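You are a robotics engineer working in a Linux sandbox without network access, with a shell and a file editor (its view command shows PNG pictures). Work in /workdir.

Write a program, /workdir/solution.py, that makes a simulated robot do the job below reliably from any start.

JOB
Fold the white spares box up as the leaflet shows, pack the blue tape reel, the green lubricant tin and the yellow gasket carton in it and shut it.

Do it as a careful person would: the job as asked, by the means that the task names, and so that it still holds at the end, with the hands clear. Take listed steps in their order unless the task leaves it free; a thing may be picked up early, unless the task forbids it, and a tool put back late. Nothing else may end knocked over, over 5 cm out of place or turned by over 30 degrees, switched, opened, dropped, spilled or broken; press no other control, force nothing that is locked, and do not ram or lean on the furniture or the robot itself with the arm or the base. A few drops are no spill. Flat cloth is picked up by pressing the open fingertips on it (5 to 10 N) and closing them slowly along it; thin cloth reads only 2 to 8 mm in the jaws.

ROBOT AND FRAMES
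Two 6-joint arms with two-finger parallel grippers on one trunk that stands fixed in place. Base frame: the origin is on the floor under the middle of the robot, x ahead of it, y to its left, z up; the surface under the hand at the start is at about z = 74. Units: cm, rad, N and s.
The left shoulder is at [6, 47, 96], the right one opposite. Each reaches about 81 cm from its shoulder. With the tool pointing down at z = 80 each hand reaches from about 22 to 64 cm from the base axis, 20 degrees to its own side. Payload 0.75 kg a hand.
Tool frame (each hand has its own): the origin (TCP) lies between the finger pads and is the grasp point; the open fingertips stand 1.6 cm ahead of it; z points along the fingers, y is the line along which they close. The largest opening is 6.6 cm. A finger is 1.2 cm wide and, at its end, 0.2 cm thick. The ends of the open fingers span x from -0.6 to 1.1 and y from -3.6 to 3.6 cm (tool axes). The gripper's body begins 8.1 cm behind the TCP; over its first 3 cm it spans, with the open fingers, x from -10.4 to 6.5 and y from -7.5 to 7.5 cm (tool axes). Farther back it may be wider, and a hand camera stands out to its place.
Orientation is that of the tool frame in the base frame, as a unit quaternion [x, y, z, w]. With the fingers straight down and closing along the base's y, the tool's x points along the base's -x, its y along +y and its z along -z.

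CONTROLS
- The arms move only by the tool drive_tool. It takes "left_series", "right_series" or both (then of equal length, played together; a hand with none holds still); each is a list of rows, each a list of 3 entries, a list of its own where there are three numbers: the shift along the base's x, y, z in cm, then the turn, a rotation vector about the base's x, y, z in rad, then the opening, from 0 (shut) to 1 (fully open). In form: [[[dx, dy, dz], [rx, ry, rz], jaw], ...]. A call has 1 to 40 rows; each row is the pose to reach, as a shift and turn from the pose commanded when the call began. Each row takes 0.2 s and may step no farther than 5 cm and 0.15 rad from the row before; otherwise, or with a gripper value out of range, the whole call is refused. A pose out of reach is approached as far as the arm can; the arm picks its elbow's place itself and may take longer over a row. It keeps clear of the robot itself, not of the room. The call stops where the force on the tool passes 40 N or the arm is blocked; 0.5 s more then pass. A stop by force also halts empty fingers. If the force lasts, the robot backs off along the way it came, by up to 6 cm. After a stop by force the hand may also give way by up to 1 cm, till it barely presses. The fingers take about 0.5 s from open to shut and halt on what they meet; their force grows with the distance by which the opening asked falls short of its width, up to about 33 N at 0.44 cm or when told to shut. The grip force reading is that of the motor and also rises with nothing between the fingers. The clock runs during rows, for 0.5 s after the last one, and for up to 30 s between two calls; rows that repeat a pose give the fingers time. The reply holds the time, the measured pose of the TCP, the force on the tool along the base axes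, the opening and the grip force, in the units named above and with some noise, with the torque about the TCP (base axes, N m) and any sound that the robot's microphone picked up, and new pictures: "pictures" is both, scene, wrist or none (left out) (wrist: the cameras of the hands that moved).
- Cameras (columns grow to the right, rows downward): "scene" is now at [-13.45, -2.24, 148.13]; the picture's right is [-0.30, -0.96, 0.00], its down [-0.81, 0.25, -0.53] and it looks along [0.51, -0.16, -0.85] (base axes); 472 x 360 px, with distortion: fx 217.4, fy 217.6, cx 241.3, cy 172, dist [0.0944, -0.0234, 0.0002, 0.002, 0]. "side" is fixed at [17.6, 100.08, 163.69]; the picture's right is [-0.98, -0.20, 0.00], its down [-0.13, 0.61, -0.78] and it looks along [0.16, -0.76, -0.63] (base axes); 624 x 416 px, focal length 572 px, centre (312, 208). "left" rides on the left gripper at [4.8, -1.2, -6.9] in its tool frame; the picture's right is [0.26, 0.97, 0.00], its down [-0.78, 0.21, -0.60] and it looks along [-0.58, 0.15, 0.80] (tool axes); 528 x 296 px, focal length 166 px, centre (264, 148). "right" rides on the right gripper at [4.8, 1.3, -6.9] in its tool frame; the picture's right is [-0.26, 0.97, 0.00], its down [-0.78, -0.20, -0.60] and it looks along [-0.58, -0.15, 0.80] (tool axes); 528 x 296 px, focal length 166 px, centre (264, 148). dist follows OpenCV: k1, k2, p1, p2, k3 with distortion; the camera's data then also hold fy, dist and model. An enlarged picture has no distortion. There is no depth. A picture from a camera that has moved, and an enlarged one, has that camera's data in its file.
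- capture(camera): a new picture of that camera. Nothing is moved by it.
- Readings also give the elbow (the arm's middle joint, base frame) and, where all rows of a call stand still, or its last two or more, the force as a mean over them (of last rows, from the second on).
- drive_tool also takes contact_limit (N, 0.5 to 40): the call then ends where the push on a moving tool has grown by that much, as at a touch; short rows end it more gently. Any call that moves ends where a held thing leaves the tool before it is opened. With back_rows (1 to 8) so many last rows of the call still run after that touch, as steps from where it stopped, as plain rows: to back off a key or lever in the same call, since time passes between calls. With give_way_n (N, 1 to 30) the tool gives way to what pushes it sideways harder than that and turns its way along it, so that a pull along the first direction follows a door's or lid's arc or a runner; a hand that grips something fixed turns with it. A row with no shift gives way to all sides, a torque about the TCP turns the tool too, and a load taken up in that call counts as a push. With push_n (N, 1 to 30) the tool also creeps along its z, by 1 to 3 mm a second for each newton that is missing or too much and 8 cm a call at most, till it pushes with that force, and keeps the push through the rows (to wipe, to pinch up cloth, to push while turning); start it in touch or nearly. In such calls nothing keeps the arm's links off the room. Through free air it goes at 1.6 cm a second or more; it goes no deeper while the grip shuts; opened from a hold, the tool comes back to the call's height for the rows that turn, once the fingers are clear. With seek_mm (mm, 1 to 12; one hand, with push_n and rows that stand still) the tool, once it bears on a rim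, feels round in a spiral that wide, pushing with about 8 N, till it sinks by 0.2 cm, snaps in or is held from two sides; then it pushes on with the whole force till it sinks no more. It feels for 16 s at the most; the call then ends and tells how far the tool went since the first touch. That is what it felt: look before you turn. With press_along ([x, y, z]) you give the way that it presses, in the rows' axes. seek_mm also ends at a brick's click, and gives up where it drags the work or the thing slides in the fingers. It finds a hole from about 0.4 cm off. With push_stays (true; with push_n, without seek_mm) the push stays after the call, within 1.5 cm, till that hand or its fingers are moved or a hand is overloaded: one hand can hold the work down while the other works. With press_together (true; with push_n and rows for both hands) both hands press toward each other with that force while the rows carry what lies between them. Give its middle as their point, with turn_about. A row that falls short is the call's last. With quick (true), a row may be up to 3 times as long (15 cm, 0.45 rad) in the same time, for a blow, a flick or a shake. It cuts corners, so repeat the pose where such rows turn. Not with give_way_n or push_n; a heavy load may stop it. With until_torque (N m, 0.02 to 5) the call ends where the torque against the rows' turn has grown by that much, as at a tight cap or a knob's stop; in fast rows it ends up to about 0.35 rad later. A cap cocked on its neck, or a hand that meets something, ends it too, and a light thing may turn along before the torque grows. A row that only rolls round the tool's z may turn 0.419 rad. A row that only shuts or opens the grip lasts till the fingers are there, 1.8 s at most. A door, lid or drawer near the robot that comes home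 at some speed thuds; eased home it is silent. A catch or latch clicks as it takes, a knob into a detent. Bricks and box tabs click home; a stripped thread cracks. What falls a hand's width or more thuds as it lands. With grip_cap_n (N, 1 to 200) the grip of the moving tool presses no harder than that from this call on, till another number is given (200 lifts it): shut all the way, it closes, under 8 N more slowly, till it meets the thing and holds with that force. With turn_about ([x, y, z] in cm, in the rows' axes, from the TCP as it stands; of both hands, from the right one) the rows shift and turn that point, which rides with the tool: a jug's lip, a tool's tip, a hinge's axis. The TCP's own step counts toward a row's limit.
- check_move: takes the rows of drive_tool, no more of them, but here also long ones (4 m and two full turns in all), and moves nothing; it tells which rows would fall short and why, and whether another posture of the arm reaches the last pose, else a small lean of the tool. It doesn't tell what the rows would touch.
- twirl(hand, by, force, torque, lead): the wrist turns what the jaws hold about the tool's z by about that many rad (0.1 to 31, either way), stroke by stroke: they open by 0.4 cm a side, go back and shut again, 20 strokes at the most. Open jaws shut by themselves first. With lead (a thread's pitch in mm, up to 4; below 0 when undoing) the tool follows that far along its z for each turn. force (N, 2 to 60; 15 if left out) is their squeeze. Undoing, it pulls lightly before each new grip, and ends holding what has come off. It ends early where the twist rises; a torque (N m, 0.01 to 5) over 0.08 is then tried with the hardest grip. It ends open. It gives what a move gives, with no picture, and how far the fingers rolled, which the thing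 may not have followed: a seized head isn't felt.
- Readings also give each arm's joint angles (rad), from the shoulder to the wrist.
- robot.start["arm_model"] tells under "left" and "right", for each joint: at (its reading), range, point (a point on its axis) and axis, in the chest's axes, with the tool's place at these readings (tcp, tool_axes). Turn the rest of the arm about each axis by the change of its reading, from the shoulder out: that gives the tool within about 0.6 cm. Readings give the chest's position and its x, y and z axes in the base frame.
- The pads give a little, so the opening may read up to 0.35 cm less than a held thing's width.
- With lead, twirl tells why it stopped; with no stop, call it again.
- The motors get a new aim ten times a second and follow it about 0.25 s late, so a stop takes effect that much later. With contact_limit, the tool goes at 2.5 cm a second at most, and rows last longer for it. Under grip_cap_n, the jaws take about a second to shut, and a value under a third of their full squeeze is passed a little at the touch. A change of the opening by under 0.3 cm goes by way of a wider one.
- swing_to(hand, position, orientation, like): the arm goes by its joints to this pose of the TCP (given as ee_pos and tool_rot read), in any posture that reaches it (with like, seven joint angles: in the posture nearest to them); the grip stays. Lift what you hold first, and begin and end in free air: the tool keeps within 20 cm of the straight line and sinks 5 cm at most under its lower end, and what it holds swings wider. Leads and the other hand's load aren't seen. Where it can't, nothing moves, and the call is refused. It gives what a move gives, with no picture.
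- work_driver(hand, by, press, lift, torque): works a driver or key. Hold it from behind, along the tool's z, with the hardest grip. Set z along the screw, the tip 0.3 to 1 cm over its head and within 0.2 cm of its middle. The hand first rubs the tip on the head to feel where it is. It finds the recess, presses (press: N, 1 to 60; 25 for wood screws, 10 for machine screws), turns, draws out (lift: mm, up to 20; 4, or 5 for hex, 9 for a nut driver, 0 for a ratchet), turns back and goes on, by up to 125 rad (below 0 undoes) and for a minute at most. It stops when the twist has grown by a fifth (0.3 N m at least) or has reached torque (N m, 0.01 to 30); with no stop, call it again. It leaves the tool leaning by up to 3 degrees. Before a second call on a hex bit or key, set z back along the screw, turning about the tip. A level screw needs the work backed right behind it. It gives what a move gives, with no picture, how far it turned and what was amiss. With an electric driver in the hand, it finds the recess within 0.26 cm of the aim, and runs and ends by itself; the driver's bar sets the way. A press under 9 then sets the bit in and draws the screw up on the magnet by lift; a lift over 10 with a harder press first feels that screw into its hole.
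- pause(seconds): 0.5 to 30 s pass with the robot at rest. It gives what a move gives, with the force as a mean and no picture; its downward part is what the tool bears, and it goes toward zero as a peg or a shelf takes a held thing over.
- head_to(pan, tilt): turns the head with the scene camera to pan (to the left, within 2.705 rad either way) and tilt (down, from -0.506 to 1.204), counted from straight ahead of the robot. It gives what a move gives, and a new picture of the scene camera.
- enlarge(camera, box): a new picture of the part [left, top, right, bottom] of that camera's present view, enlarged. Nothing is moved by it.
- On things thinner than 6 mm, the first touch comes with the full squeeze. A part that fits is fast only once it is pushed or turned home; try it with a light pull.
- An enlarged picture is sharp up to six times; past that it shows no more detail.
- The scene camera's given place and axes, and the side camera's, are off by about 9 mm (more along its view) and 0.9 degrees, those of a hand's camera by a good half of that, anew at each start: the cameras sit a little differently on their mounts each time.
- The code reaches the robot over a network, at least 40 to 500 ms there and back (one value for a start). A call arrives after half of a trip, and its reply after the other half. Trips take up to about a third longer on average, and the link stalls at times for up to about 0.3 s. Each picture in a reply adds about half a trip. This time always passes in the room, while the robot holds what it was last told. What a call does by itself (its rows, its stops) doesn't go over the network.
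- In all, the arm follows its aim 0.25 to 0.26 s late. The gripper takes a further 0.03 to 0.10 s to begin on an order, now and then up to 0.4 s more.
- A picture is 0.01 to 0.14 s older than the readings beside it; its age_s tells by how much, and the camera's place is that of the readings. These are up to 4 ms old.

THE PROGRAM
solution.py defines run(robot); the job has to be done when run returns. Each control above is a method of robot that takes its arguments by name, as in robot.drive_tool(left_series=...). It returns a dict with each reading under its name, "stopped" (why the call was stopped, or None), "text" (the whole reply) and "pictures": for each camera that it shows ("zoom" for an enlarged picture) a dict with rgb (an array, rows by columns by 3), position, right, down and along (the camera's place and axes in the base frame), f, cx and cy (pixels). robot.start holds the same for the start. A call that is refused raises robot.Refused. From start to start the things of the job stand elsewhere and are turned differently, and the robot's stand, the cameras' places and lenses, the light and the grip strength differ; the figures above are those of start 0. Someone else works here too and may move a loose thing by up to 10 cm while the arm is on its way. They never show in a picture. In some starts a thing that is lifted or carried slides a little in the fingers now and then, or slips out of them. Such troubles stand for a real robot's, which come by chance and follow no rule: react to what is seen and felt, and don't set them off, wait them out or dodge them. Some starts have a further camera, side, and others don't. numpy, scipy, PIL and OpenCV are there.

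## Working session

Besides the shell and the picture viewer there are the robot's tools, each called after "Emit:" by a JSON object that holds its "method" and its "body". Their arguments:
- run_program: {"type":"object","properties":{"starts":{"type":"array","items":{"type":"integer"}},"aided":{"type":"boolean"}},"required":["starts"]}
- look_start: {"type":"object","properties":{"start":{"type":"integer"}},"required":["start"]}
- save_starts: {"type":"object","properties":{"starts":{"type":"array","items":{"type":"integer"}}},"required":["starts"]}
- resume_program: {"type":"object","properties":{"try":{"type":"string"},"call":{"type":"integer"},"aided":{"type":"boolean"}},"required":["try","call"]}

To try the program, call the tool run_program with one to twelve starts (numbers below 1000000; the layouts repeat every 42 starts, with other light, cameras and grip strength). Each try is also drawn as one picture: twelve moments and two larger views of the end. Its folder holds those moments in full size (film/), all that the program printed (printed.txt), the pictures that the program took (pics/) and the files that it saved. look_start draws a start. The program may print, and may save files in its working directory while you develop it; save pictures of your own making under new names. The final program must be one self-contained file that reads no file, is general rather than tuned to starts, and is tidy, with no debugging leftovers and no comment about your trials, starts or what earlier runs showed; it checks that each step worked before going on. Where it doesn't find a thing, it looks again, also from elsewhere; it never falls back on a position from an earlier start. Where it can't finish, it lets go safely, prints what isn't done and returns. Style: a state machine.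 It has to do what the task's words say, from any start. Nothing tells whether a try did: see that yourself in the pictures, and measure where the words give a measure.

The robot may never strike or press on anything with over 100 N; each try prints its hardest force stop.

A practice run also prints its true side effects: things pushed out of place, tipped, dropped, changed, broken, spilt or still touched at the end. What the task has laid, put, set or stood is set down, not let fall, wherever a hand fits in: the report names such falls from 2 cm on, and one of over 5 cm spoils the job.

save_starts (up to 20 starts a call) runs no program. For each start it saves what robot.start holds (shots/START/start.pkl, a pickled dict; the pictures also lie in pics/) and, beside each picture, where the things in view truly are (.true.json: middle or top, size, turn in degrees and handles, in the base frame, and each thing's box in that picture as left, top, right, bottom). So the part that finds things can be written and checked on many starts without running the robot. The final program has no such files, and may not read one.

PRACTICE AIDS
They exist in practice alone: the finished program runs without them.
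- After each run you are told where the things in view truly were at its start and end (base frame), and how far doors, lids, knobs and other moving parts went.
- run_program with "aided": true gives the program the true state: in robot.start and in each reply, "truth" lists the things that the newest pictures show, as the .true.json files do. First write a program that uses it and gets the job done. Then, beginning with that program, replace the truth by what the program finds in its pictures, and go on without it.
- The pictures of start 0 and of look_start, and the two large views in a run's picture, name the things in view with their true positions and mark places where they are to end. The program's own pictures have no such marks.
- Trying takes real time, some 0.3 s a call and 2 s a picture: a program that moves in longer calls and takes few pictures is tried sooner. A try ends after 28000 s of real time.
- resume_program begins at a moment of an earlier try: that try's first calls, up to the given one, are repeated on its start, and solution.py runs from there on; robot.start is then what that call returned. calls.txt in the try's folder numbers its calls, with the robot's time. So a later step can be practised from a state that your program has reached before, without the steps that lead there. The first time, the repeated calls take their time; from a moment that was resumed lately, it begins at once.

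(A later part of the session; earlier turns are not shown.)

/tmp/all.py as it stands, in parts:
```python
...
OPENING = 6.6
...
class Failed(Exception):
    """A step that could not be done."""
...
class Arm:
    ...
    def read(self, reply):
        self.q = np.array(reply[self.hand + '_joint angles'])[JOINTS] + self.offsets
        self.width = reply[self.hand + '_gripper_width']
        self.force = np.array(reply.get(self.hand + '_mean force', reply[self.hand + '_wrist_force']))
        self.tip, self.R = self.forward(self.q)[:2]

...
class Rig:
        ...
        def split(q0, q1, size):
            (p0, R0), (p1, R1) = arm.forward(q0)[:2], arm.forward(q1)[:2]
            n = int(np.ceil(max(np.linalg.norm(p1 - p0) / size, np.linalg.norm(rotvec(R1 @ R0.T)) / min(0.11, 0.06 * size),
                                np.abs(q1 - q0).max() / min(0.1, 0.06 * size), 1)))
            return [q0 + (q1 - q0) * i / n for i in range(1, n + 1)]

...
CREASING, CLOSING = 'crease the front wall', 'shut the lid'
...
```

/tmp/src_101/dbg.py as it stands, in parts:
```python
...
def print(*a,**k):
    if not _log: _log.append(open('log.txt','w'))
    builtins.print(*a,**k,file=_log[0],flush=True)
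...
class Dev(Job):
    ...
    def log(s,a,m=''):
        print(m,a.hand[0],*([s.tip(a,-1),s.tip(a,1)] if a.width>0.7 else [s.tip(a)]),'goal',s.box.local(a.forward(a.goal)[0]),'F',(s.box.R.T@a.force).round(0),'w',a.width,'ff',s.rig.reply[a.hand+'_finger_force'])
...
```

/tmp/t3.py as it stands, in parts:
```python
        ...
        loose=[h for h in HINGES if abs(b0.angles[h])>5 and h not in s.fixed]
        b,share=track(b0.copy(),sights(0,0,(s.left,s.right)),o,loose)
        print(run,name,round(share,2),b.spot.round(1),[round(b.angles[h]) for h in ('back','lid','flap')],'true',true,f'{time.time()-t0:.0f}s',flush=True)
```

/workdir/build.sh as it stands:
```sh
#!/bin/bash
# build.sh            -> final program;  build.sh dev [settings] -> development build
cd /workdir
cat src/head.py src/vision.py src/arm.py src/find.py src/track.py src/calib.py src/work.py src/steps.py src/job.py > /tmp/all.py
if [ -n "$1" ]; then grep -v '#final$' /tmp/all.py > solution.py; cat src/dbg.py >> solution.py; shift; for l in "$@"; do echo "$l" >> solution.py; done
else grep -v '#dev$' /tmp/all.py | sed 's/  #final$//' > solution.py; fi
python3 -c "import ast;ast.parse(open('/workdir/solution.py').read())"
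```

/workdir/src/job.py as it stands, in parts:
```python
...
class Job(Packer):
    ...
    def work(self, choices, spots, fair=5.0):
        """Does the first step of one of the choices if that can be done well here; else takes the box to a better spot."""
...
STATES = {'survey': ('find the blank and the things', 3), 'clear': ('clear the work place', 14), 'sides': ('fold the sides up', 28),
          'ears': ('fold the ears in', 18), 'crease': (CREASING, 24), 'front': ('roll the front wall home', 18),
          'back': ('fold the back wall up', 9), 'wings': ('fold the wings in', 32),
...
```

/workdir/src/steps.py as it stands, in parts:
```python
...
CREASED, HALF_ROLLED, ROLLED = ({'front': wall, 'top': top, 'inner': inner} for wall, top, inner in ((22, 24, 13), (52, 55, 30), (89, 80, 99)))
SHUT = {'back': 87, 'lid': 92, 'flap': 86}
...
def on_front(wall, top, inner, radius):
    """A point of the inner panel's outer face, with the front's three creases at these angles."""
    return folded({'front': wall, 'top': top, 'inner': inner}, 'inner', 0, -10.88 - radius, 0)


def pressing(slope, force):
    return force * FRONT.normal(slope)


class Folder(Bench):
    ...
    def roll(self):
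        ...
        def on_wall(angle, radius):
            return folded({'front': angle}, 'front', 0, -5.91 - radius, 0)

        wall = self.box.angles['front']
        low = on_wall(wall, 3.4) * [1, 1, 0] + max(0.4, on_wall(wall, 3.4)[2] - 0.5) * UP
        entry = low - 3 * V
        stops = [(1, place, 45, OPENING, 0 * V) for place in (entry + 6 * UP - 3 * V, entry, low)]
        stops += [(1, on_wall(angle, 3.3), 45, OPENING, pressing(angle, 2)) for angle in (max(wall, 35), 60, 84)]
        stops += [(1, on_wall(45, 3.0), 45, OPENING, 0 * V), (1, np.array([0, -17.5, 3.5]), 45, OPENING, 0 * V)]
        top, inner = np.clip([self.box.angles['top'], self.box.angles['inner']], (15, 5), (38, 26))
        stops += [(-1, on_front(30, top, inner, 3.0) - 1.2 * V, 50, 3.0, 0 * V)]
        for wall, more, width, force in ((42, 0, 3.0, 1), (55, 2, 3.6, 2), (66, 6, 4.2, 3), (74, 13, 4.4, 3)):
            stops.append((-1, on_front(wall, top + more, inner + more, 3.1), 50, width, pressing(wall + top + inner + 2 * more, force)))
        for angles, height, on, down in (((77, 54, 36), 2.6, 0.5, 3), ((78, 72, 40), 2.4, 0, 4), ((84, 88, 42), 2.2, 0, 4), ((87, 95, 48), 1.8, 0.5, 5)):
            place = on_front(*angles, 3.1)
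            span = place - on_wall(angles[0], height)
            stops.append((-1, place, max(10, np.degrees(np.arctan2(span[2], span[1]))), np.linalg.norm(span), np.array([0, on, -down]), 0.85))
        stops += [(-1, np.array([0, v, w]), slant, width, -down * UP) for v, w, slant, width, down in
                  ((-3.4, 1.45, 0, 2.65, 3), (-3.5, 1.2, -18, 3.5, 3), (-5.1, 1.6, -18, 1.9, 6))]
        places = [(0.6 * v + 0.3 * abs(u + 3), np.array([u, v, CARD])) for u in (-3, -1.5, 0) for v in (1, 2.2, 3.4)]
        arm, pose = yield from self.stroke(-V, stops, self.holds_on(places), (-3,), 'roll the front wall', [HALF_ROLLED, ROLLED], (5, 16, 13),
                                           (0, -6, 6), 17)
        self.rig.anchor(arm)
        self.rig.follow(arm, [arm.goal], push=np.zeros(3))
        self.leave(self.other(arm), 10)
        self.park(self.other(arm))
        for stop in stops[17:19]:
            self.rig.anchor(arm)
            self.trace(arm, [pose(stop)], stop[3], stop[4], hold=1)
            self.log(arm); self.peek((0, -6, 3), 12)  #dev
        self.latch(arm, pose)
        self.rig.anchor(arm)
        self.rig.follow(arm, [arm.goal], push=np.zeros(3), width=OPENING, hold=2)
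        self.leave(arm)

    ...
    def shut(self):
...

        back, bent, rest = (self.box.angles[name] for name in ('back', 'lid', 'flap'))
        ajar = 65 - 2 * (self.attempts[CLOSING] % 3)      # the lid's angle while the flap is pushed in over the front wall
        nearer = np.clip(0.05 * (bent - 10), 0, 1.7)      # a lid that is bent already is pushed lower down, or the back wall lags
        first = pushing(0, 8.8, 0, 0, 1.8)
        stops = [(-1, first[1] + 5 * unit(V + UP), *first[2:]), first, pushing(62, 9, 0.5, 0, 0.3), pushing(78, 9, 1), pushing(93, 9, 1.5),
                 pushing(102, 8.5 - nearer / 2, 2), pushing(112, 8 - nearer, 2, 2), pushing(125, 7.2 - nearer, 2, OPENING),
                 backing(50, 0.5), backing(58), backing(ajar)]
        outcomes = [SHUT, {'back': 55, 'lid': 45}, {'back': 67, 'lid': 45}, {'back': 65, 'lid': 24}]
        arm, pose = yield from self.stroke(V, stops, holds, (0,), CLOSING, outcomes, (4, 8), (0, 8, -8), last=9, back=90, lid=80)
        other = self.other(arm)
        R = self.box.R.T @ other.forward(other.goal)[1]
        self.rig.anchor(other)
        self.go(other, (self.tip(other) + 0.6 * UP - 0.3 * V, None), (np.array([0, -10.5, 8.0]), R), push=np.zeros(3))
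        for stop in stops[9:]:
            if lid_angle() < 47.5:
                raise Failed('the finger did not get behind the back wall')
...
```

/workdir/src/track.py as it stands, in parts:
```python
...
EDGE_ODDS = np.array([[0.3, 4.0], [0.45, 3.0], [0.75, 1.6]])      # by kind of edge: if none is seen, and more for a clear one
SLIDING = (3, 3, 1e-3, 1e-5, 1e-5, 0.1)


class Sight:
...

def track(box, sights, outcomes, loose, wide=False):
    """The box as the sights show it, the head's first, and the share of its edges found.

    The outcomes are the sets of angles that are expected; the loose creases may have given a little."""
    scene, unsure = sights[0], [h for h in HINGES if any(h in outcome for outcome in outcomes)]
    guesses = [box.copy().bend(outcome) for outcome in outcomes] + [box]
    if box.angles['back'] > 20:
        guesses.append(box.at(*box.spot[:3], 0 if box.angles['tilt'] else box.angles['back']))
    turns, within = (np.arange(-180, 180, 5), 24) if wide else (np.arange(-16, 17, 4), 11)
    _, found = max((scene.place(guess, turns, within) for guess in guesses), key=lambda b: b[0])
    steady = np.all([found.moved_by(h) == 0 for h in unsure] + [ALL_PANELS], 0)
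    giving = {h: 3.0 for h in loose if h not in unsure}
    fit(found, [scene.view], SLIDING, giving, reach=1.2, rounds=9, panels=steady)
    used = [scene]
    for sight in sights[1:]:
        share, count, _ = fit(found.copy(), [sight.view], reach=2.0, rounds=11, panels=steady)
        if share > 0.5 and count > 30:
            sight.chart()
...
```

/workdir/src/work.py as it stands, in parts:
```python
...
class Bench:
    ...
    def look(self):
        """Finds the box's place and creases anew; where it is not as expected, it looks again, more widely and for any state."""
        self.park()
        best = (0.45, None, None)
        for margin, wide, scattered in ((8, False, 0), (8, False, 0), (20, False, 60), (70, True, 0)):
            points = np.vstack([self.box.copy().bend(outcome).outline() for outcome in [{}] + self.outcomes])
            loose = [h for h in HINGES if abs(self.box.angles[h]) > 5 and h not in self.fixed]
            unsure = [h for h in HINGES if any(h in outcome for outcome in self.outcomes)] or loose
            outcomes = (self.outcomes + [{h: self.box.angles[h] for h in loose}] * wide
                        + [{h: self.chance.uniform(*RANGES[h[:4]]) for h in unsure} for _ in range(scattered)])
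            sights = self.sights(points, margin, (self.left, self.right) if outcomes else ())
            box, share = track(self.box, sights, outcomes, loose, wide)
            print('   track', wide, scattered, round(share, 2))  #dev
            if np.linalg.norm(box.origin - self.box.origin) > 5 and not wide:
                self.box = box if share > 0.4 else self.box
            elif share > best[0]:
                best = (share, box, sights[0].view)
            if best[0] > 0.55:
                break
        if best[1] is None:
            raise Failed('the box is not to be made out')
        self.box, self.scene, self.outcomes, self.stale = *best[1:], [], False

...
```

View /tmp/m.png

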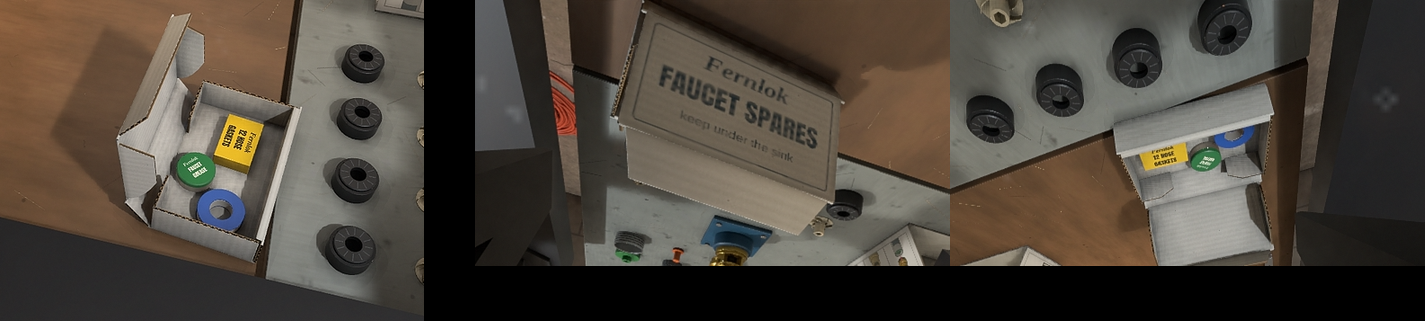

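```bash
cd /workdir; python3 - <<'E'
import glob,re
for d in sorted(glob.glob('runs/09[0-4]_start*')):
    try: t=open(d+'/log.txt').read()
    except: continue
    o=[]
    for blk in t.split('== ')[1:]:
        if blk.startswith('front') and 'pair roll' in blk:
            see=re.findall(r'see \d+ \(.*?\)(.*)',blk)
            f=re.findall(r'Could not.*?: (.{12})',blk)
            a=re.findall(r'(?:front|top|inner) (-?\d+)',see[-1]) if see else []
            o.append('/'.join(a)+('!'+f[0] if f else '')+('c' if 'click' in blk else ''))
    if o: print(d[5:],' '.join(o))
E
```

```text
091_start11 89/79/100c
091_start16 89/80/99c
091_start2 52/42/68
091_start20 89/79/100c
091_start3 89/79/100c
091_start4 89/80/99c
091_start6 54/35/10!it took too  89/79/100c
091_start9 52/32/72
092_start14 52/2/43 53/1/83 53/0/83!something wa 42/2/83!it took too  53/13/84 53/17/84 53/18/84!it took too  53/18/84 46/18/84!it took too  53/14/45 53/14/43 53/32/70 53/32/70!something wa 
092_start15 89/80/99c
092_start18 89/79/100c
092_start19 89/79/100c
092_start21 89/80/99c
092_start22 89/79/100c
092_start24 89/79/100c
092_start6 89/79/100c
092_start7 89/79/100c
092_start9 89/81/98c
093_start13 89/79/100c
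094_start13 89/79/99c
094_start14 89/79/100c
094_start17 52/46/64 52/46/66 52/46/66 90/71/108
094_start25 89/80/99c
094_start26 52/58/36 44/57/36!it took too  52/57/36!it took too  44/57/36!it took too  44/57/36!it took too  53/58/36!it took too  53/58/36!it took too  46/57/36!it took too  53/57/36!it took too  89/80/99c
094_start28 89/80/98c
094_start29 89/79/99c
094_start30 89/79/100c
094_start32 52/50/65 90/75/104
094_start33 89/79/100c
094_start35 89/80/99c
094_start6 89/79/100c
```

```bash
cd /workdir; cat src/arm.py | sed -n 60,239p
```

```text
            step = turn(axis * angle)
            t, R = t + R @ (point - step @ point), R @ step
        return R @ self.p0 + t, R @ self.R0, np.array(points), np.array(dirs)

    def jacobian(self, q):
        tip, _, points, dirs = self.forward(q)
        return np.r_[np.cross(dirs, tip - points).T, dirs.T]

    def solve(self, tip, R, seed):
        """Joint angles near the seed for this pose, or None."""
        q = np.array(seed, float)
        for _ in range(50):
            p, S, points, dirs = self.forward(q)
            error = np.r_[tip - p, 20 * rotvec(R @ S.T)]
            if np.linalg.norm(error) < 0.02:
                return q
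            J = np.r_[np.cross(dirs, p - points).T, 20 * dirs.T]
            step = np.linalg.solve(J.T @ J + 0.5 * np.eye(6), J.T @ error)
            q = np.clip(q + step * min(1, 0.4 / np.abs(step).max()), *self.limits.T)
        return None

    def strain(self, tip, R, seed):
        """Joint angles for a place at the edge of the reach, with the tool leaning a little from R, or None."""
        q = np.array(seed, float)
        low, high = self.limits.T.copy()
        low[2] = max(low[2], min(0.3, q[2]))
        for _ in range(60):
            p, S = self.forward(q)[:2]
            error, J = np.r_[tip - p, 2 * rotvec(R @ S.T)], self.jacobian(q) * np.repeat([1, 2], 3)[:, None]
            way = J.T @ error
            J[:, ((q <= low) & (way < 0)) | ((q >= high) & (way > 0))] = 0
            q = np.clip(q + np.linalg.solve(J.T @ J + 4 * np.eye(6), J.T @ error), low, high)
        return q if np.linalg.norm(error[:3]) < 0.2 and np.linalg.norm(error[3:]) < 0.5 else None

    def posture(self, tip, R):
        """Joint angles for this pose with the elbow up and the forearm rolled least, or None."""
        wrist = tip - R[:, 2] * np.linalg.norm(self.p0 - self.points[4]) - self.points[1]
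        if np.linalg.norm(wrist) > 60.0:
            return None
        was = self.points[4] - self.points[1]
        seed = np.array([0, 0.6, 1.3, 0, 1.0, 0])
        seed[0] = self.home[0] + self.axes[0, 2] * (np.arctan2(wrist[1], wrist[0]) - np.arctan2(was[1], was[0]))
        S, dirs = self.forward(seed)[1::2]
        x = S.T @ R[:, 0]
        seed[5] = np.clip(np.arctan2(x[1], x[0]) * np.sign(dirs[5] @ S[:, 2]), -2.9, 2.9)
        return self.solve(tip, R, seed)

    def finger(self, side):
        """The tip of the finger on the tool's +y (1) or -y (-1) side."""
        return self.tip + side * self.width / 2 * self.R[:, 1]

    def view(self, pic, q=None, slack=(0.12, 0.005), offsets=None):
        """The hand camera's picture, placed where the camera truly is."""
        q = self.q if q is None else q
        tip, R = self.forward(q)[:2]
        read_tip, read_R = self.forward(q - self.offsets)[:2]
        view = View(pic, slack, tip)
        mount = turn(self.mount[3:])
        view.R = R @ mount @ read_R.T @ view.R
        view.eye = tip + R @ (self.mount[:3] + mount @ read_R.T @ (view.eye - read_tip))
        return view


class Rig:
    """Both arms. Moves are given as true joint angles."""

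    def __init__(self, robot):
        self.robot = robot
        self.arms = {hand: Arm(robot.start, hand) for hand in HANDS}
        self.reply, self.clicks = robot.start, 0

    def take(self, reply):
        self.reply = reply
        self.clicks += sum(line.count('click') for line in reply.get('text', '').splitlines() if line.startswith('heard'))
        for arm in self.arms.values():
            arm.read(reply)
        return reply

    def play(self, series, **options):
        """Plays {arm: [(joint angles to command, jaw), ...]}; returns why it was stopped, or None."""
        count = max(len(rows) for rows in series.values())
        series = {arm: (rows + rows[-1:] * count)[:count] for arm, rows in series.items()}
        for _ in range(count // 40 + 6):
            for arm, rows in series.items():
                tip0, R0 = arm.forward(arm.sent)[:2]
                out = []
                for q, jaw in rows[:40]:
                    tip, R = arm.forward(q)[:2]
                    shift = tip - tip0 - (R - R0) @ TIP
                    out.append([shift.tolist(), rotvec(R @ R0.T).tolist(), float(np.clip(jaw, 0, 1))])
                options[arm.hand + '_series'] = out
                arm.sent, arm.jaw = q.copy(), jaw
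            stopped = self.take(self.robot.drive_tool(**options))['stopped']
            slipped = re.search(r'row (\d+).*left the tool', stopped or '')
            if stopped and not slipped:
                break
            for arm, rows in series.items():
                series[arm] = rows[max(int(slipped[1]), 1) - 1 if slipped else 40:]
                if slipped or 'approached as far' in self.reply['text']:
                    arm.sent = arm.command(arm.q, arm.width, pushing=not slipped)
                    series[arm][:0] = [(q, jaw) for first, jaw in series[arm][:1] for q in np.linspace(arm.sent, first, 5)[1:-1]]
            if not any(series.values()):
                return None
        for arm in self.arms.values():
            if arm in series or 'force' in stopped:
                arm.restart()
        return stopped

    def rows(self, arm, path, widths, pushes, step, hold=0):
        """Rows (joint angles to command, jaw) through true postures, none much longer than `step`."""
        def split(q0, q1, size):
            (p0, R0), (p1, R1) = arm.forward(q0)[:2], arm.forward(q1)[:2]
            n = int(np.ceil(max(np.linalg.norm(p1 - p0) / size, np.linalg.norm(rotvec(R1 @ R0.T)) / min(0.11, 0.06 * size),
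                                np.abs(q1 - q0).max() / min(0.1, 0.06 * size), 1)))
            return [q0 + (q1 - q0) * i / n for i in range(1, n + 1)]

        rows = [(arm.sent, arm.jaw)]
        for waypoint, width, arm.push in zip(path, np.broadcast_to(widths, len(path)), np.broadcast_to(pushes, (len(path), 3))):
            commands, was = [rows[-1][0]], rows[-1][1] * OPENING
            for q in split(arm.goal, waypoint, step):
                arm.advance(q)
                commands += split(commands[-1], arm.command(q, width or arm.width), step + 0.5)
            stages = max(1, int(abs(width - was) / 0.5))      # the jaw is quicker than the arm, so it follows in stages
            shares = np.floor(np.linspace(0, stages, len(commands))[1:]) / stages
            rows += [(c, (was + share * (width - was)) / OPENING) for c, share in zip(commands[1:], shares)]
        return rows[1:] + rows[-1:] * hold

    def line(self, arm, poses, seed=None):
        """True joint angles along straight lines through these (tip, R); R may be None to keep it."""
        q = arm.goal if seed is None else seed
        out = []
        for tip, R in poses:
            p0, R0 = arm.forward(q)[:2]
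            R = R0 if R is None else R
            spin = rotvec(R @ R0.T)
            n = int(np.ceil(max(np.linalg.norm(tip - p0) / 2.0, np.linalg.norm(spin) / 0.1, 1)))
            for i in range(1, n + 1):
                goal = (p0 + (tip - p0) * i / n, turn(spin * i / n) @ R0, q)
                q = arm.solve(*goal)
                q = arm.strain(*goal) if q is None else q
                if q is None:
                    raise Failed(f'the {arm.hand} hand cannot reach {np.round(tip, 1)}')
                out.append(q)
        return out

    def follow(self, arm, path, step=1.0, width=None, push=None, hold=0, **options):
        """Goes through true joint angles; the opening to ask and the push are one for all or one for each."""
        rows = self.rows(arm, path, arm.jaw * OPENING if width is None else width, arm.push if push is None else push, step, hold)
        return self.play({arm: rows}, **options)

    def move(self, arm, *poses, **options):
        return self.follow(arm, self.line(arm, poses), **options)

    def shift(self, arm, by, **options):
        return self.move(arm, (arm.forward(arm.goal)[0] + by, None), **options)

    def anchor(self, arm):
        """Takes the measured posture for the goal of the command that stands."""
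        arm.goal = arm.q.copy()
        arm.sent = arm.command(arm.q, arm.width)

    def settle(self, arm, within=0.12, tries=3):
        """Leads the command on till the fingertips are at their goal."""
        goal = arm.goal
        tip, R = arm.forward(goal)[:2]
        for _ in range(tries):
            if max(np.linalg.norm(tip - arm.tip), 8 * np.linalg.norm(rotvec(R @ arm.R.T))) < within:
                return True
            self.anchor(arm)
            self.follow(arm, [goal])
        return False

    def grip(self, arm, width, hold=1, **options):
        return self.follow(arm, [arm.goal], width=width, hold=hold, **options)

    def bear(self, arm, force, finger=0, **options):
        """Lets the fingertips, or the one on this side, push with this force where they are."""
        arm.trail = np.clip(arm.trail + arm.torques(arm.goal, force - arm.push, np.zeros(3)) / STIFFNESS / FRICTION, -1, 1)
        arm.push, arm.pushing = np.array(force, float), finger
        return self.follow(arm, [arm.goal], **options)
```

```bash
cd /workdir; for r in 32 17; do python3 - $r <<'E'
import sys,re
t=open(f'runs/094_start{sys.argv[1]}/log.txt').read()
for blk in t.split('== ')[1:]:
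    if blk.startswith('crease') and 'pair crease' in blk: print([l for l in blk.split('\n') if ' see ' in l][-1])
    if blk.startswith('front') and 'carry' not in blk:
        L=[l for l in blk.replace('][',']\n[').split('\n') if not re.search('price|track|VISION',l)]
        print('\n'.join(l[:150] for l in (L[:2]+L[8:] if len(L)>18 else L)))
E
done | head -120
```

```text
   see 577 ([33.7, 9.2, 74.2], 0.0, 0) sideR 88 earFR 85 front 23 top 28 inner 9
front call 589 t 1395 real 1225 spot [34.5  2.1  2.9  0. ]
   pair roll the front wall right [12.7  5.5  5.4  1.7] [-3 -1  6] hold [0.   3.4  0.43] [-0.13 -0.51 -0.85] 1.0
[-12.6   5.5] [-12.9   5.4] [-14.8   3.1] [-3. -3.  3.]
[-10.2   6.6] [-10.1   6.4] [-12.    4.1] [ 0. -2. -3.]
[-8.4  7.4] [-8.3  7.3] [-10.6   4.5] [ 0. -2. -4.]
[-6.5  7.6] [-6.4  7.8] [-9.1  4.6] [-1. -4.  4.]
[-4.8  7.2] [-4.8  7.2] [-7.6  3.8] [-3. -3.  5.]
[-3.5  5.7] [-3.4  5.6] [-6.6  2.6] [-4. -4.  6.]
[-3.2  4.3] [-3.3  4.3] [-6.7  2.5] [-4. -5.  9.]
[-3.1  2.9] [-2.9  3.7] [-6.4  3.1] [ -6. -10.  15.]
[-3.4  2.1] [-3.1  2.8] [-6.1  2.2] [ -9. -14.  26.]   STOP 615 stopped in row 4 (right hand): the held thing left the tool; the commanded pose is now
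   STOP 618 stopped in row 6 (right hand): the held thing left the tool; the commanded pose is now the measured one
 r [-3.05 -6.59  1.47] [-3.05 -3.89  1.46] goal [-3.   -4.72  1.45] F [-3. -6.  4.] w 2.7 ff 2.8
 r [-3.01 -6.86  2.26] [-3.01 -3.49  1.21] goal [-3.   -5.17  1.74] F [-3. -8.  2.] w 3.53 ff 1.9
 r [-3.36 -5.36  1.77] [-3.36 -4.09  1.4 ] goal [-3.   -5.17  1.74] F [-2. -6.  7.] w 1.32 ff 33.7
 r [-3.55 -5.14  1.56] [-3.53 -3.86  1.2 ] goal [-3.36 -4.72  1.59] F [-0. -4. 13.] w 1.32 ff 32.8
 r [-3.59 -5.14  1.56] [-3.56 -3.82  1.19] goal [-3.36 -4.72  1.59] F [ 0. -3. 14.] w 1.37 ff 13.8
 r [-3.55 -5.09  1.6 ] [-3.53 -3.76  1.24] goal [-3.36 -4.72  1.59] F [ 1. -2. 13.] w 1.38 ff 10.3
 r [-3.57 -5.09  1.6 ] [-3.56 -3.74  1.23] goal [-3.36 -4.72  1.59] F [ 2. -1. 12.] w 1.4 ff 8.0
   see 633 ([33.6, 2.9, 74.1], 3.0, 0) sideR 92 sideL 92 earFR 89 front 52 top 50 inner 65

front call 633 t 1492 real 1312 spot [33.6  3.1  3.2  0. ]
   pair roll the front wall right [11.4  3.   8.1  2.7] [-3 -1 -6] hold [0.   3.4  0.43] [-0.17 -0.65 -0.74] 1.0
[-12.2   5.6] [-12.4   5.5] [-14.3   3.3] [-3. -3.  3.]
[-9.8  6.7] [-9.5  6.7] [-11.4   4.4] [-1. -0. -4.]
[-8.   7.4] [-7.7  7.6] [-10.    4.8] [-2. -2.  0.]
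[-6.1  7.4] [-6.2  7.1] [-9.  4.] [-3. -3.  2.]
[-4.5  6.9] [-4.9  6.6] [-7.7  3.2] [-2. -4.  3.]
[-3.5  5.7] [-4.   5.3] [-7.2  2.3] [-4. -6.  3.]
[-3.2  4.3] [-3.4  4. ] [-6.9  2.2] [-5. -8.  7.]
[-3.1  2.9] [-2.9  3. ] [-6.3  2.4] [-6. -9.  4.]   STOP 657 stopped in row 1 (right hand): the held thing left the tool; the commanded pose is now th
[-3.4  2.1] [-3.4  2.4] [-6.3  1.9] [-1. -6.  6.]   STOP 662 stopped in row 5 (right hand): the held thing left the tool; the commanded pose is now th
 r [-3.15 -6.45  1.51] [-3.18 -3.77  1.49] goal [-3.   -4.73  1.45] F [-3. -4.  0.] w 2.68 ff 1.1
 r [-2.62 -6.78  2.72] [-2.56 -3.4   1.68] goal [-3.   -5.17  1.74] F [ -6. -10.   2.] w 3.53 ff 1.3
 r [-2.54 -5.49  2.28] [-2.52 -4.25  1.9 ] goal [-3.   -5.17  1.74] F [-3. -7.  6.] w 1.29 ff 33.3
 r [-2.52 -5.36  2.17] [-2.5  -4.13  1.81] goal [-2.53 -4.87  2.09] F [ 5.  5. 15.] w 1.28 ff 32.7
 r [-2.54 -5.41  2.11] [-2.52 -4.14  1.75] goal [-2.53 -4.87  2.09] F [ 5.  5. 15.] w 1.32 ff 14.6
 r [-2.5  -5.34  2.14] [-2.48 -4.09  1.79] goal [-2.53 -4.87  2.09] F [ 4.  6. 15.] w 1.3 ff 10.5
 r [-2.53 -5.4   2.05] [-2.5  -4.11  1.68] goal [-2.53 -4.87  2.09] F [ 1. -1. 13.] w 1.34 ff 7.1
   see 677 ([34.5, 4.9, 74.1], 1.0, 0) front 90 top 75 inner 104

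front call 677 t 1580 real 1394 spot [34.5  5.2  1.2  0. ]
   SOUND 684 heard: click, click
 r [-0.09 -5.42  4.74] goal [ 0.08 -5.16  5.46] F [ 3.  5. 10.] w 0.02 ff 0.0
 r [-0.15 -5.51  4.74] goal [-0.09 -5.42  4.74] F [ 1.  1. 14.] w 0.02 ff 0.0
 r [-0.15 -5.44  4.65] goal [-0.15 -5.51  4.74] F [ 3.  6. 20.] w 0.02 ff 0.1
   see 692 ([34.4, 4.6, 74.2], 1.0, 0) front 89 top 87 inner 92

front call 692 t 1608 real 1418 spot [34.4  4.9  1.1  0. ]

   see 727 ([33.7, 11.5, 74.2], -5.0, 0) sideR 87 earFR 84 front 25 top 20 inner 13
   see 764 ([33.4, 11.9, 74.1], -4.0, 0) front 25 top 23 inner 13
front call 792 t 1733 real 1682 spot [35.2  3.9 11.9  0. ]
   pair roll the front wall right [15.4 10.8  3.7  2. ] [-3 -1  6] hold [0.   3.4  0.43] [-0.37 -0.37 -0.85] 5.0
[-12.7   5.4] [-12.8   5.5] [-14.7   3.2] [-4. -1.  3.]
[-10.3   6.6] [-10.1   6.6] [-12.    4.3] [ 1. -1. -3.]
[-8.5  7.4] [-8.1  7.5] [-10.3   4.8] [-3. -3. -2.]
[-6.6  7.6] [-6.5  7.6] [-9.3  4.4] [-2. -4.  2.]
[-4.8  7.2] [-4.8  7. ] [-7.7  3.6] [-5. -5.  5.]
[-3.5  5.7] [-3.8  5.7] [-7.   2.7] [-5. -4.  5.]
[-3.2  4.3] [-3.5  4.3] [-6.9  2.5] [-5. -6.  8.]
[-3.1  2.9] [-3.   3.5] [-6.4  2.9] [-7. -8. 12.]   STOP 818 stopped in row 2 (right hand): the held thing left the tool; the commanded pose is now th
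[-3.4  2.1] [-3.5  1.8] [-6.3  1.3] [3. 3. 0.]   STOP 823 stopped in row 5 (right hand): the held thing left the tool; the commanded pose is now the m
 r [-2.74 -6.39  1.93] [-2.73 -3.68  1.96] goal [-3.   -4.72  1.45] F [-2. -3.  4.] w 2.71 ff 2.2
 r [-3.31 -6.94  1.89] [-3.32 -3.57  0.81] goal [-3.   -5.17  1.74] F [-5. -6.  3.] w 3.54 ff 1.6
 r [-3.42 -5.54  1.41] [-3.41 -4.18  1.  ] goal [-3.   -5.17  1.74] F [-2. -4.  7.] w 1.42 ff 29.3
 r [-3.54 -5.32  1.27] [-3.51 -3.98  0.9 ] goal [-3.41 -4.86  1.21] F [ 3. -0. 15.] w 1.39 ff 28.0
 r [-3.6  -5.35  1.19] [-3.57 -3.97  0.8 ] goal [-3.41 -4.86  1.21] F [ 0. -4. 15.] w 1.43 ff 14.7
 r [-3.56 -5.3   1.24] [-3.53 -3.92  0.85] goal [-3.41 -4.86  1.21] F [ 1. -3. 15.] w 1.44 ff 10.6
 r [-3.66 -5.39  1.09] [-3.63 -3.96  0.68] goal [-3.41 -4.86  1.21] F [ 3. -0. 13.] w 1.49 ff 8.4
   see 839 ([34.7, 5.3, 74.2], 14.0, 0) sideR 92 earFR 89 earFL 89 front 52 top 46 inner 64

front call 839 t 1825 real 1763 spot [35.   5.  13.3  0. ]
   pair roll the front wall right [8.1 3.4 3.7 2. ] [-3 -1  6] hold [0.   3.4  0.43] [-0.38 -0.37 -0.85] 5.0
[-11.    5.9] [-11.    6.1] [-12.9   3.8] [-3. -2.  3.]
[-8.5  6.7] [-8.   6.7] [-9.9  4.4] [-4. -3.  3.]
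[-6.8  7. ] [-6.6  7. ] [-8.9  4.2] [-4. -4.  1.]
[-5.1  6.7] [-5.5  6.8] [-8.2  3.6] [-11. -13.  14.]
[-3.8  5.8] [-4.1  5.1] [-7.   1.8] [-3. -4.  3.]
[-3.5  5.7] [-3.7  5.2] [-6.9  2.1] [ 0. -1. -4.]
[-3.2  4.3] [-3.3  4.4] [-6.7  2.6] [-2. -4. -2.]
[-3.1  2.9] [-3.2  2.9] [-6.4  2.3] [-6. -8.  2.]
[-3.4  2.1] [-3.3  2.5] [-6.1  2. ] [-4. -6.  5.] r [-3.28 -6.09  1.57] [-3.26 -3.52  1.56] goal [-3.   -4.72  1.45] F [-5. -6.  4.] w 2.57 ff 2.7
 r [-3.2  -6.87  2.13] [-3.21 -3.52  1.08] goal [-3.   -5.17  1.74] F [-6. -9.  3.] w 3.51 ff 1.4
 r [-3.38 -5.49  1.51] [-3.37 -4.17  1.12] goal [-3.   -5.17  1.74] F [-1. -2.  6.] w 1.37 ff 32.2
 r [-3.57 -5.23  1.46] [-3.54 -3.92  1.11] goal [-3.37 -4.83  1.32] F [ 3.  1. 15.] w 1.35 ff 30.8
 r [-3.58 -5.26  1.41] [-3.56 -3.93  1.05] goal [-3.37 -4.83  1.32] F [-0. -4. 14.] w 1.37 ff 14.4
 r [-3.61 -5.26  1.44] [-3.58 -3.93  1.08] goal [-3.37 -4.83  1.32] F [-1. -5. 14.] w 1.38 ff 10.4
 r [-3.64 -5.26  1.33] [-3.62 -3.88  0.95] goal [-3.37 -4.83  1.32] F [-1. -4. 12.] w 1.44 ff 7.9
   see 886 ([34.2, 6.1, 74.1], 15.0, 0) front 52 top 46 inner 66

front call 886 t 1914 real 1843 spot [34.5  5.7 14.6  0. ]
   pair roll the front wall right [8.1 3.5 3.7 2. ] [-3 -1  6] hold [0.   3.4  0.43] [-0.39 -0.36 -0.85] 5.0
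[-11.    5.9] [-11.3   6. ] [-13.3   3.7] [-4. -2.  3.]
[-8.5  6.7] [-8.   6.6] [-9.9  4.3] [-4. -3.  2.]
[-6.8  7. ] [-6.6  6.8] [-9.   4.1] [-4. -2.  2.]
[-5.1  6.7] [-5.2  6.4] [-8.   3.2] [-4. -3.  3.]
[-3.8  5.8] [-4.4  5.6] [-7.3  2.2] [-4. -5.  3.]
[-3.5  5.7] [-3.9  5.3] [-7.1  2.2] [ 2. -2. -3.]
[-3.2  4.3] [-3.3  4.5] [-6.7  2.6] [-3. -4. -0.]
[-3.1  2.9] [-2.9  3.1] [-6.2  2.5] [-6. -8.  2.]
[-3.4  2.1] [-3.4  2.5] [-5.9  2.1] [-6. -8.  7.]   STOP 916 stopped in row 1 (right hand): the held thing left the tool; the commanded pose is now th
 r [-3.14 -6.43  1.7 ] [-3.09 -3.74  1.7 ] goal [-3.   -4.72  1.45] F [-4. -4.  2.] w 2.69 ff 1.8
 r [-3.25 -6.46  2.06] [-3.26 -3.1   1.  ] goal [-3.   -5.17  1.74] F [-7. -8.  2.] w 3.52 ff 1.7
 r [-3.56 -5.    1.41] [-3.56 -3.69  1.02] goal [-3.   -5.17  1.74] F [-2. -3.  6.] w 1.36 ff 30.2
 r [-3.76 -4.75  1.  ] [-3.76 -3.4   0.64] goal [-3.56 -4.34  1.21] F [ 5.  2. 11.] w 1.4 ff 31.8
 r [-3.85 -4.9   0.82] [-3.85 -3.47  0.44] goal [-3.56 -4.34  1.21] F [ 7.  6. 11.] w 1.48 ff 14.7
 r [-3.83 -4.86  0.81] [-3.82 -3.44  0.43] goal [-3.56 -4.34  1.21] F [ 7.  7. 10.] w 1.47 ff 9.9
 r [-3.91 -4.91  0.7 ] [-3.91 -3.46  0.31] goal [-3.56 -4.34  1.21] F [6. 6. 9.] w 1.5 ff 7.9
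   see 935 ([33.6, 7.3, 74.1], 17.0, 0) front 52 top 46 inner 66

front call 935 t 2004 real 1923 spot [33.9  7.  16.9  0. ]
   pair roll the front wall right [8.3 3.6 3.7 2. ] [-3 -1  6] hold [0.   3.4  0.43] [-0.4  -0.34 -0.85] 5.0
[-11.    5.9] [-11.    6.2] [-12.9   4. ] [-4. -2.  2.]
[-8.5  6.7] [-8.2  6.5] [-10.1   4.3] [-4. -3.  2.]
[-6.8  7. ] [-6.6  6.8] [-8.9  4.1] [-4. -3.  3.]
[-5.1  6.7] [-5.7  6.8] [-8.3  3.6] [-10. -13.  12.]
[-3.8  5.8] [-4.1  5.1] [-7.   1.7] [-4. -4.  3.]
[-3.5  5.7] [-3.8  5.2] [-7.   2.2] [ 0. -1. -5.]
```

```bash
cd /workdir; python3 - <<'E'
import glob,re
for d in sorted(glob.glob('runs/09[0-4]_start*')):
    try: t=open(d+'/log.txt').read()
    except: continue
    for blk in t.split('== ')[1:]:
        if blk.startswith('front') and 'pair roll' in blk:
            see=re.findall(r'see \d+ \(.*?\)(.*)',blk)
            a=re.findall(r'(?:front|top|inner) (-?\d+)',see[-1]) if see else []
            sp=re.search(r'spot (\[.*?\])',blk)[1]; p=re.search(r'wall (\w)\w+ \[ ?([\d.]+).*?\] (\[.*?\])',blk)
            st=re.findall(r'\[-3.[14] +2.[19]\] (\[.*?\]) (\[.*?\]) (\[.*?\])',blk)
            w=re.findall(r' w ([\d.]+) ff',blk)
            print(d[5:].replace('_start',' '),re.sub(' +',' ',sp),p[1],p[2],p[3],'/'.join(a),'c' if 'click' in blk else '-',re.sub(' +',' ',' '.join(x[0]+x[2] for x in st)),w[2:4]); break
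E
```

```text
091 11 [35.3 2.1 2.6 0. ] r 11. [-3 -1 -6] 89/79/100 c  ['1.44', '1.41']
091 16 [35.3 3.8 3.6 0. ] r 16.1 [-3 -1  6] 89/80/99 c  ['1.34', '1.33']
091 2 [35.3 3.9 2.9 0. ] r 11.7 [-3 -1  0] 52/42/68 -  ['1.34', '1.34']
091 20 [33.5 4.1 1.4 0. ] r 11.1 [-3 -1  6] 89/79/100 c  ['1.4', '1.34']
091 3 [35. 2. 3.2 0. ] r 8.9 [-3 -1  6] 89/79/100 c  ['1.42', '1.4']
091 4 [35.2 1.9 3.3 0. ] r 10.2 [-3 -1 -6] 89/80/99 c  ['1.34', '1.33']
091 6 [33.2 5.4 0.5 0. ] r 11.1 [-3 -1  0] 54/35/10 -  []
091 9 [34.9 2.1 3.2 0. ] r 11.8 [-3 -1 -6] 52/32/72 -  ['1.26', '1.25']
092 14 [34.9 2.1 2.6 0. ] r 10.9 [-3 -1 -6] 52/2/43 - [-3.1 3. ][-4. -5. 4.] [-3.4 2.2][-3. -5. 6.] ['0.44', '0.43']
092 15 [35. 2. 3.1 0. ] r 10.6 [-3 -1 -6] 89/80/99 c [-3.1 2.9][-3. -4. 5.] [-3.9 2. ][ -6. -15. 11.] ['1.31', '1.33']
092 18 [34.9 2.2 3.2 0. ] r 12.8 [-3 -1 -6] 89/79/100 c [-3.1 2.9][-5. -6. 4.] [-3.7 2.5][ -6. -11. 13.] ['1.34', '1.3']
092 19 [33.6 6.5 0.7 0. ] r 11.4 [-3 -1  6] 89/79/100 c [-2.9 3.1][-1. -4. 6.] [-3.3 2.2][-1. -3. 8.] ['1.29', '1.29']
092 21 [33.5 6.5 -0.5 0. ] r 11.8 [-3 -1  6] 89/80/99 c [-2.8 2.9][-3. -4. 4.] [-3.6 2.5][-6. -9. 11.] ['1.39', '1.4']
092 22 [33.8 5.7 -0. 0. ] r 11.5 [-3 -1  6] 89/79/100 c [-2.8 3. ][-1. -3. 6.] [-3.2 2.8][1. 0. 9.] ['1.5', '1.45']
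092 24 [35. 1.9 2.8 0. ] r 10.5 [-3 -1 -6] 89/79/100 c [-3. 3.][-5. -4. 5.] [-3.2 2.2][-4. -3. 5.] ['1.28', '1.24']
092 6 [35.2 2. 3.5 0. ] r 9. [-3 -1  6] 89/79/100 c [-3. 2.8][-5. -5. 3.] [-3.4 2.2][-0. -3. 5.] ['1.38', '1.37']
092 7 [33.4 6.6 -0.3 0. ] r 11.9 [-3 -1  6] 89/79/100 c [-3.1 3. ][-3. -6. 4.] [-3.2 2.4][1. 0. 3.] ['1.36', '1.35']
092 9 [35. 2.1 3.5 0. ] r 12.2 [-3 -1 -6] 89/81/98 c [-2.9 3. ][-4. -2. 4.] [-3.3 2.7][-2. -4. 13.] ['1.25', '1.25']
093 13 [33.7 5.4 2.9 0. ] r 9.3 [-3 -1  6] 89/79/100 c [-3.1 2.8][-5. -6. 5.] [-3.6 2.6][-4. -9. 12.] ['1.4', '1.38']
094 13 [33.8 6.1 2.7 0. ] r 10.9 [-3 -1  6] 89/79/99 c [-2.9 3. ][-4. -5. 5.] [-3.5 2.4][0. 1. 7.] ['1.43', '1.41']
094 14 [34.9 2.1 3. 0. ] r 9.2 [-3 -1  6] 89/79/100 c [-2.8 3.5][-6. -8. 12.] [-3.3 1.6][-1. -6. 7.] ['1.38', '1.35']
094 17 [35.2 3.9 11.9 0. ] r 15.4 [-3 -1  6] 52/46/64 - [-3. 3.5][-7. -8. 12.] [-3.5 1.8][3. 3. 0.] ['1.42', '1.39']
094 25 [35.1 2. 3.1 0. ] r 11.3 [-3 -1  6] 89/80/99 c [-2.8 3.2][-5. -4. 6.] [-3.2 2.2][3. 4. 1.] ['1.33', '1.29']
094 26 [34.8 3.9 11.4 0. ] r 15.5 [-3 -1  6] 52/58/36 - [-2.8 2.9][-2. -4. 4.] [-3.2 2.5][2. 0. 5.] ['2.81', '2.78']
094 28 [33.3 6.4 1.3 0. ] r 11.3 [-3 -1  6] 89/80/98 c [-3. 3.2][-3. -5. 7.] [-3.4 2.7][-2. -4. 9.] ['1.42', '1.4']
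094 29 [34.9 2.2 2.2 0. ] r 11.5 [-3 -1  6] 89/79/99 c [-2.9 2.9][-5. -7. 6.] [-3.4 2.4][ 1. -0. 5.] ['1.37', '1.32']
094 30 [32.8 2.1 3.2 0. ] r 12.1 [-3 -1  0] 89/79/100 c [-2.8 3.3][-3. -5. 9.] [-3.4 2. ][1. 1. 1.] ['1.36', '1.37']
094 32 [34.5 2.1 2.9 0. ] r 12.7 [-3 -1  6] 52/50/65 - [-2.9 3.7][ -6. -10. 15.] [-3.1 2.8][ -9. -14. 26.] ['1.32', '1.32']
094 33 [33.6 6.3 0.9 0. ] r 11.3 [-3 -1  6] 89/79/100 c [-3.1 2.9][1. 2. 4.] [-3.4 2.7][-2. -5. 7.] ['1.36', '1.35']
094 35 [35. 2. 2.8 0. ] r 10.4 [-3 -1 -6] 89/80/99 c [-3. 2.7][-6. -6. 4.] [-3.2 2.6][-4. -8. 13.] ['1.46', '1.45']
094 6 [33.5 4.4 0.2 0. ] r 11. [-3 -1  0] 89/79/100 c [-3.1 3.2][-4. -6. 6.] [-4.1 2.1][-2. -4. 6.] ['1.35', '1.34']
```

```bash
cd /workdir; python3 - <<'E'
def sub(f,a,b):
    s=open(f).read(); assert s.count(a)==1,(f,a,s.count(a)); open(f,'w').write(s.replace(a,b))
sub('src/track.py','def track(box, sights, outcomes, loose, wide=False):','def track(box, sights, outcomes, loose, within):')
sub('src/track.py','''The outcomes are the sets of angles that are expected; the loose creases may have given a little."""''','''The outcomes are the sets of angles that are expected; the loose creases may have given a little; the box may have slid so far."""''')
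sub('src/track.py','''    turns, within = (np.arange(-180, 180, 5), 24) if wide else (np.arange(-16, 17, 4), 11)
''','''    turns = np.arange(-180, 180, 5) if within > PUSHED else np.arange(-16, 17, 4)
''')
sub('src/track.py','SLIDING = (3, 3, 1e-3, 1e-5, 1e-5, 0.1)\n','SLIDING = (3, 3, 1e-3, 1e-5, 1e-5, 0.1)\nPUSHED = 11      # how far the box may have been moved between two looks\n')
sub('src/work.py','''        for margin, wide, scattered in ((8, False, 0), (8, False, 0), (20, False, 60), (70, True, 0)):
''','''        for margin, within, scattered in ((8, PUSHED, 0), (8, 2, 0), (20, 2, 60), (30, PUSHED, 60), (70, 24, 0)):
            wide = within > PUSHED
''')
sub('src/work.py','track(self.box, sights, outcomes, loose, wide)','track(self.box, sights, outcomes, loose, within)')
sub('src/work.py',"print('   track', wide,","print('   track', within,")
sub('src/steps.py',"outcomes = [SHUT, {'back': 55, 'lid': 45}, {'back': 67, 'lid': 45}, {'back': 65, 'lid': 24}]","outcomes = [SHUT] + [{'back': 50, 'lid': lid} for lid in (25, 35, 45)]")
sub('src/steps.py','''        stops += [(1, on_wall(45, 3.0), 45, OPENING, 0 * V), (1, np.array([0, -17.5, 3.5]), 45, OPENING, 0 * V)]
        top, inner = np.clip([self.box.angles['top'], self.box.angles['inner']], (15, 5), (38, 26))
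        stops += [(-1, on_front(30, top, inner, 3.0) - 1.2 * V, 50, 3.0, 0 * V)]
        for wall, more, width, force in ((42, 0, 3.0, 1), (55, 2, 3.6, 2), (66, 6, 4.2, 3), (74, 13, 4.4, 3)):
            stops.append((-1, on_front(wall, top + more, inner + more, 3.1), 50, width, pressing(wall + top + inner + 2 * more, force)))
''','''        if self.box.angles['top'] + self.box.angles['inner'] > 76:      # half rolled: the inner panel now lies between the fingers
            stops.append((1, on_wall(78, 2.6), 47, 5.6, pressing(78, 2)))
        else:
            top, inner = np.clip([self.box.angles['top'], self.box.angles['inner']], (15, 5), (38, 26))
            stops += [(1, on_wall(45, 3.0), 45, OPENING, 0 * V), (1, np.array([0, -17.5, 3.5]), 45, OPENING, 0 * V),
                      (-1, on_front(30, top, inner, 3.0) - 1.2 * V, 50, 3.0, 0 * V)]
            for wall, more, width, force in ((42, 0, 3.0, 1), (55, 2, 3.6, 2), (66, 6, 4.2, 3), (74, 13, 4.4, 3)):
                stops.append((-1, on_front(wall, top + more, inner + more, 3.1), 50, width, pressing(wall + top + inner + 2 * more, force)))
''')
sub('src/steps.py','''[HALF_ROLLED, ROLLED], (5, 16, 13),
                                           (0, -6, 6), 17)''','''[HALF_ROLLED, ROLLED], (5, -4, -7),
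                                           (0, -6, 6), -3)''')
sub('src/steps.py','for stop in stops[17:19]:','for stop in stops[-3:-1]:')
sub('src/job.py',"'front': ('roll the front wall home', 18)","'front': ('roll the front wall home', 24)")
s=open('/tmp/t3.py').read()
import re
s=re.sub(r"for name,oc,n in .*\n","for name,oc,n,wi in [(f'{n} {wi}',[SHUT]+[{'back':50,'lid':l} for l in (25,35,45)],n,wi) for n,wi in ((0,11),(0,2),(60,2))]:\n",s).replace('o,loose)','o,loose,wi)')
open('/tmp/t3.py','w').write(s)
E
./build.sh dev;OMP_NUM_THREADS=1 python3 /tmp/t3.py; grep -n "track(" tools/*.py
```

```text
6 0 11 0.84 [33.9 -3.3 -9.5  0. ] [48, 26, 48] true 34.0,-3.2,-9 65 24 3s
6 0 2 0.71 [33.8 -3.3 -9.5  0. ] [48, 26, 49] true 34.0,-3.2,-9 65 24 6s
6 60 2 0.71 [33.8 -3.3 -9.5  0. ] [48, 26, 49] true 34.0,-3.2,-9 65 24 10s
14 0 11 0.74 [ 33.5  -1.3 -13.2   0. ] [48, 27, 48] true 33.4,-1.2,-13 73 5s
14 0 2 0.74 [ 33.5  -1.3 -13.2   0. ] [48, 27, 48] true 33.4,-1.2,-13 73 4s
14 60 2 0.76 [ 33.5  -1.3 -13.1   0. ] [49, 25, 49] true 33.4,-1.2,-13 73 9s
17 0 11 0.23 [ 32.3 -11.   -7.2   0. ] [-4, 3, 42] true 33.6 0.1 -7 69 3s
17 0 2 0.68 [33.9 -0.3 -7.7  0. ] [50, 32, 48] true 33.6 0.1 -7 69 6s
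17 60 2 0.68 [33.9 -0.3 -7.7  0. ] [50, 32, 48] true 33.6 0.1 -7 69 12s
26 0 11 0.64 [34.5 -2.7 -6.   0. ] [49, 24, 48] true 33.8 -2.3 -5 59 22 5s
26 0 2 0.48 [34.8  0.  -5.7  0. ] [51, 36, 32] true 33.8 -2.3 -5 59 22 2s
26 60 2 0.49 [34.8  0.  -5.5  0. ] [64, 20, 36] true 33.8 -2.3 -5 59 22 6s
28 0 11 0.76 [33.4 -5.1 -7.4  0. ] [50, 24, 49] true 33.2 -5.2 -7 59 4s
28 0 2 0.47 [33.8 -1.9 -7.3  0. ] [49, 43, 31] true 33.2 -5.2 -7 59 2s
28 60 2 0.45 [33.8 -1.9 -6.8  0. ] [87, -9, 44] true 33.2 -5.2 -7 59 8s
33 0 11 0.82 [ 33.6  -1.3 -11.2   0. ] [46, 29, 50] true 34 -1.1 -11 73 3s
33 0 2 0.82 [ 33.6  -1.3 -11.2   0. ] [46, 29, 50] true 34 -1.1 -11 73 3s
33 60 2 0.82 [ 33.6  -1.3 -11.2   0. ] [48, 27, 51] true 34 -1.1 -11 73 5s
tools/trk.py:28:    got,share=track(b,[Sight(v,c) for v in views],outcomes(L),loose)
```

```bash
cd /workdir; cp -r src /tmp/src_102; cat > src/exp_force.py <<'E'
def _peek2(s,at=(0,0,2),rad=17):
    if s.state=='close': s.see(at,rad,'side' if 'side' in s.cams else 'scene')
Dev.peek=_peek2
_turn=Dev.turn
def _t(s,state): s.state=state; _turn(s,state)
Dev.turn=_t
_tog=Dev.together
def _tog2(s,*m):
    if s.attempts[CLOSING]==1 and int(s.robot.start['left_ee_pos'][0]*100)%5<2: raise Failed('FORCED retry')
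    return _tog(s,*m)
Dev.together=_tog2
_latch=Dev.latch
def _latch2(s,*m):
    if s.attempts['roll the front wall']==1 and int(s.robot.start['left_ee_pos'][1]*100)%5<2: print('FORCED no latch'); return
    return _latch(s,*m)
Dev.latch=_latch2
E
./build.sh dev "VISION='rescue'"; OMP_NUM_THREADS=1 timeout 500 python3 tools/mock.py 091_start7 | tail -5; grep "Could\|Trace\|Error" /tmp/mock/log.txt | head; ./build.sh dev "VISION=True" "$(cat src/exp_force.py)"
```

```text
done real 62 clear4 sides4 ears5 crease4 front3 back3 wings4 tuck3 pack5 close2
7 sim time 1211
```

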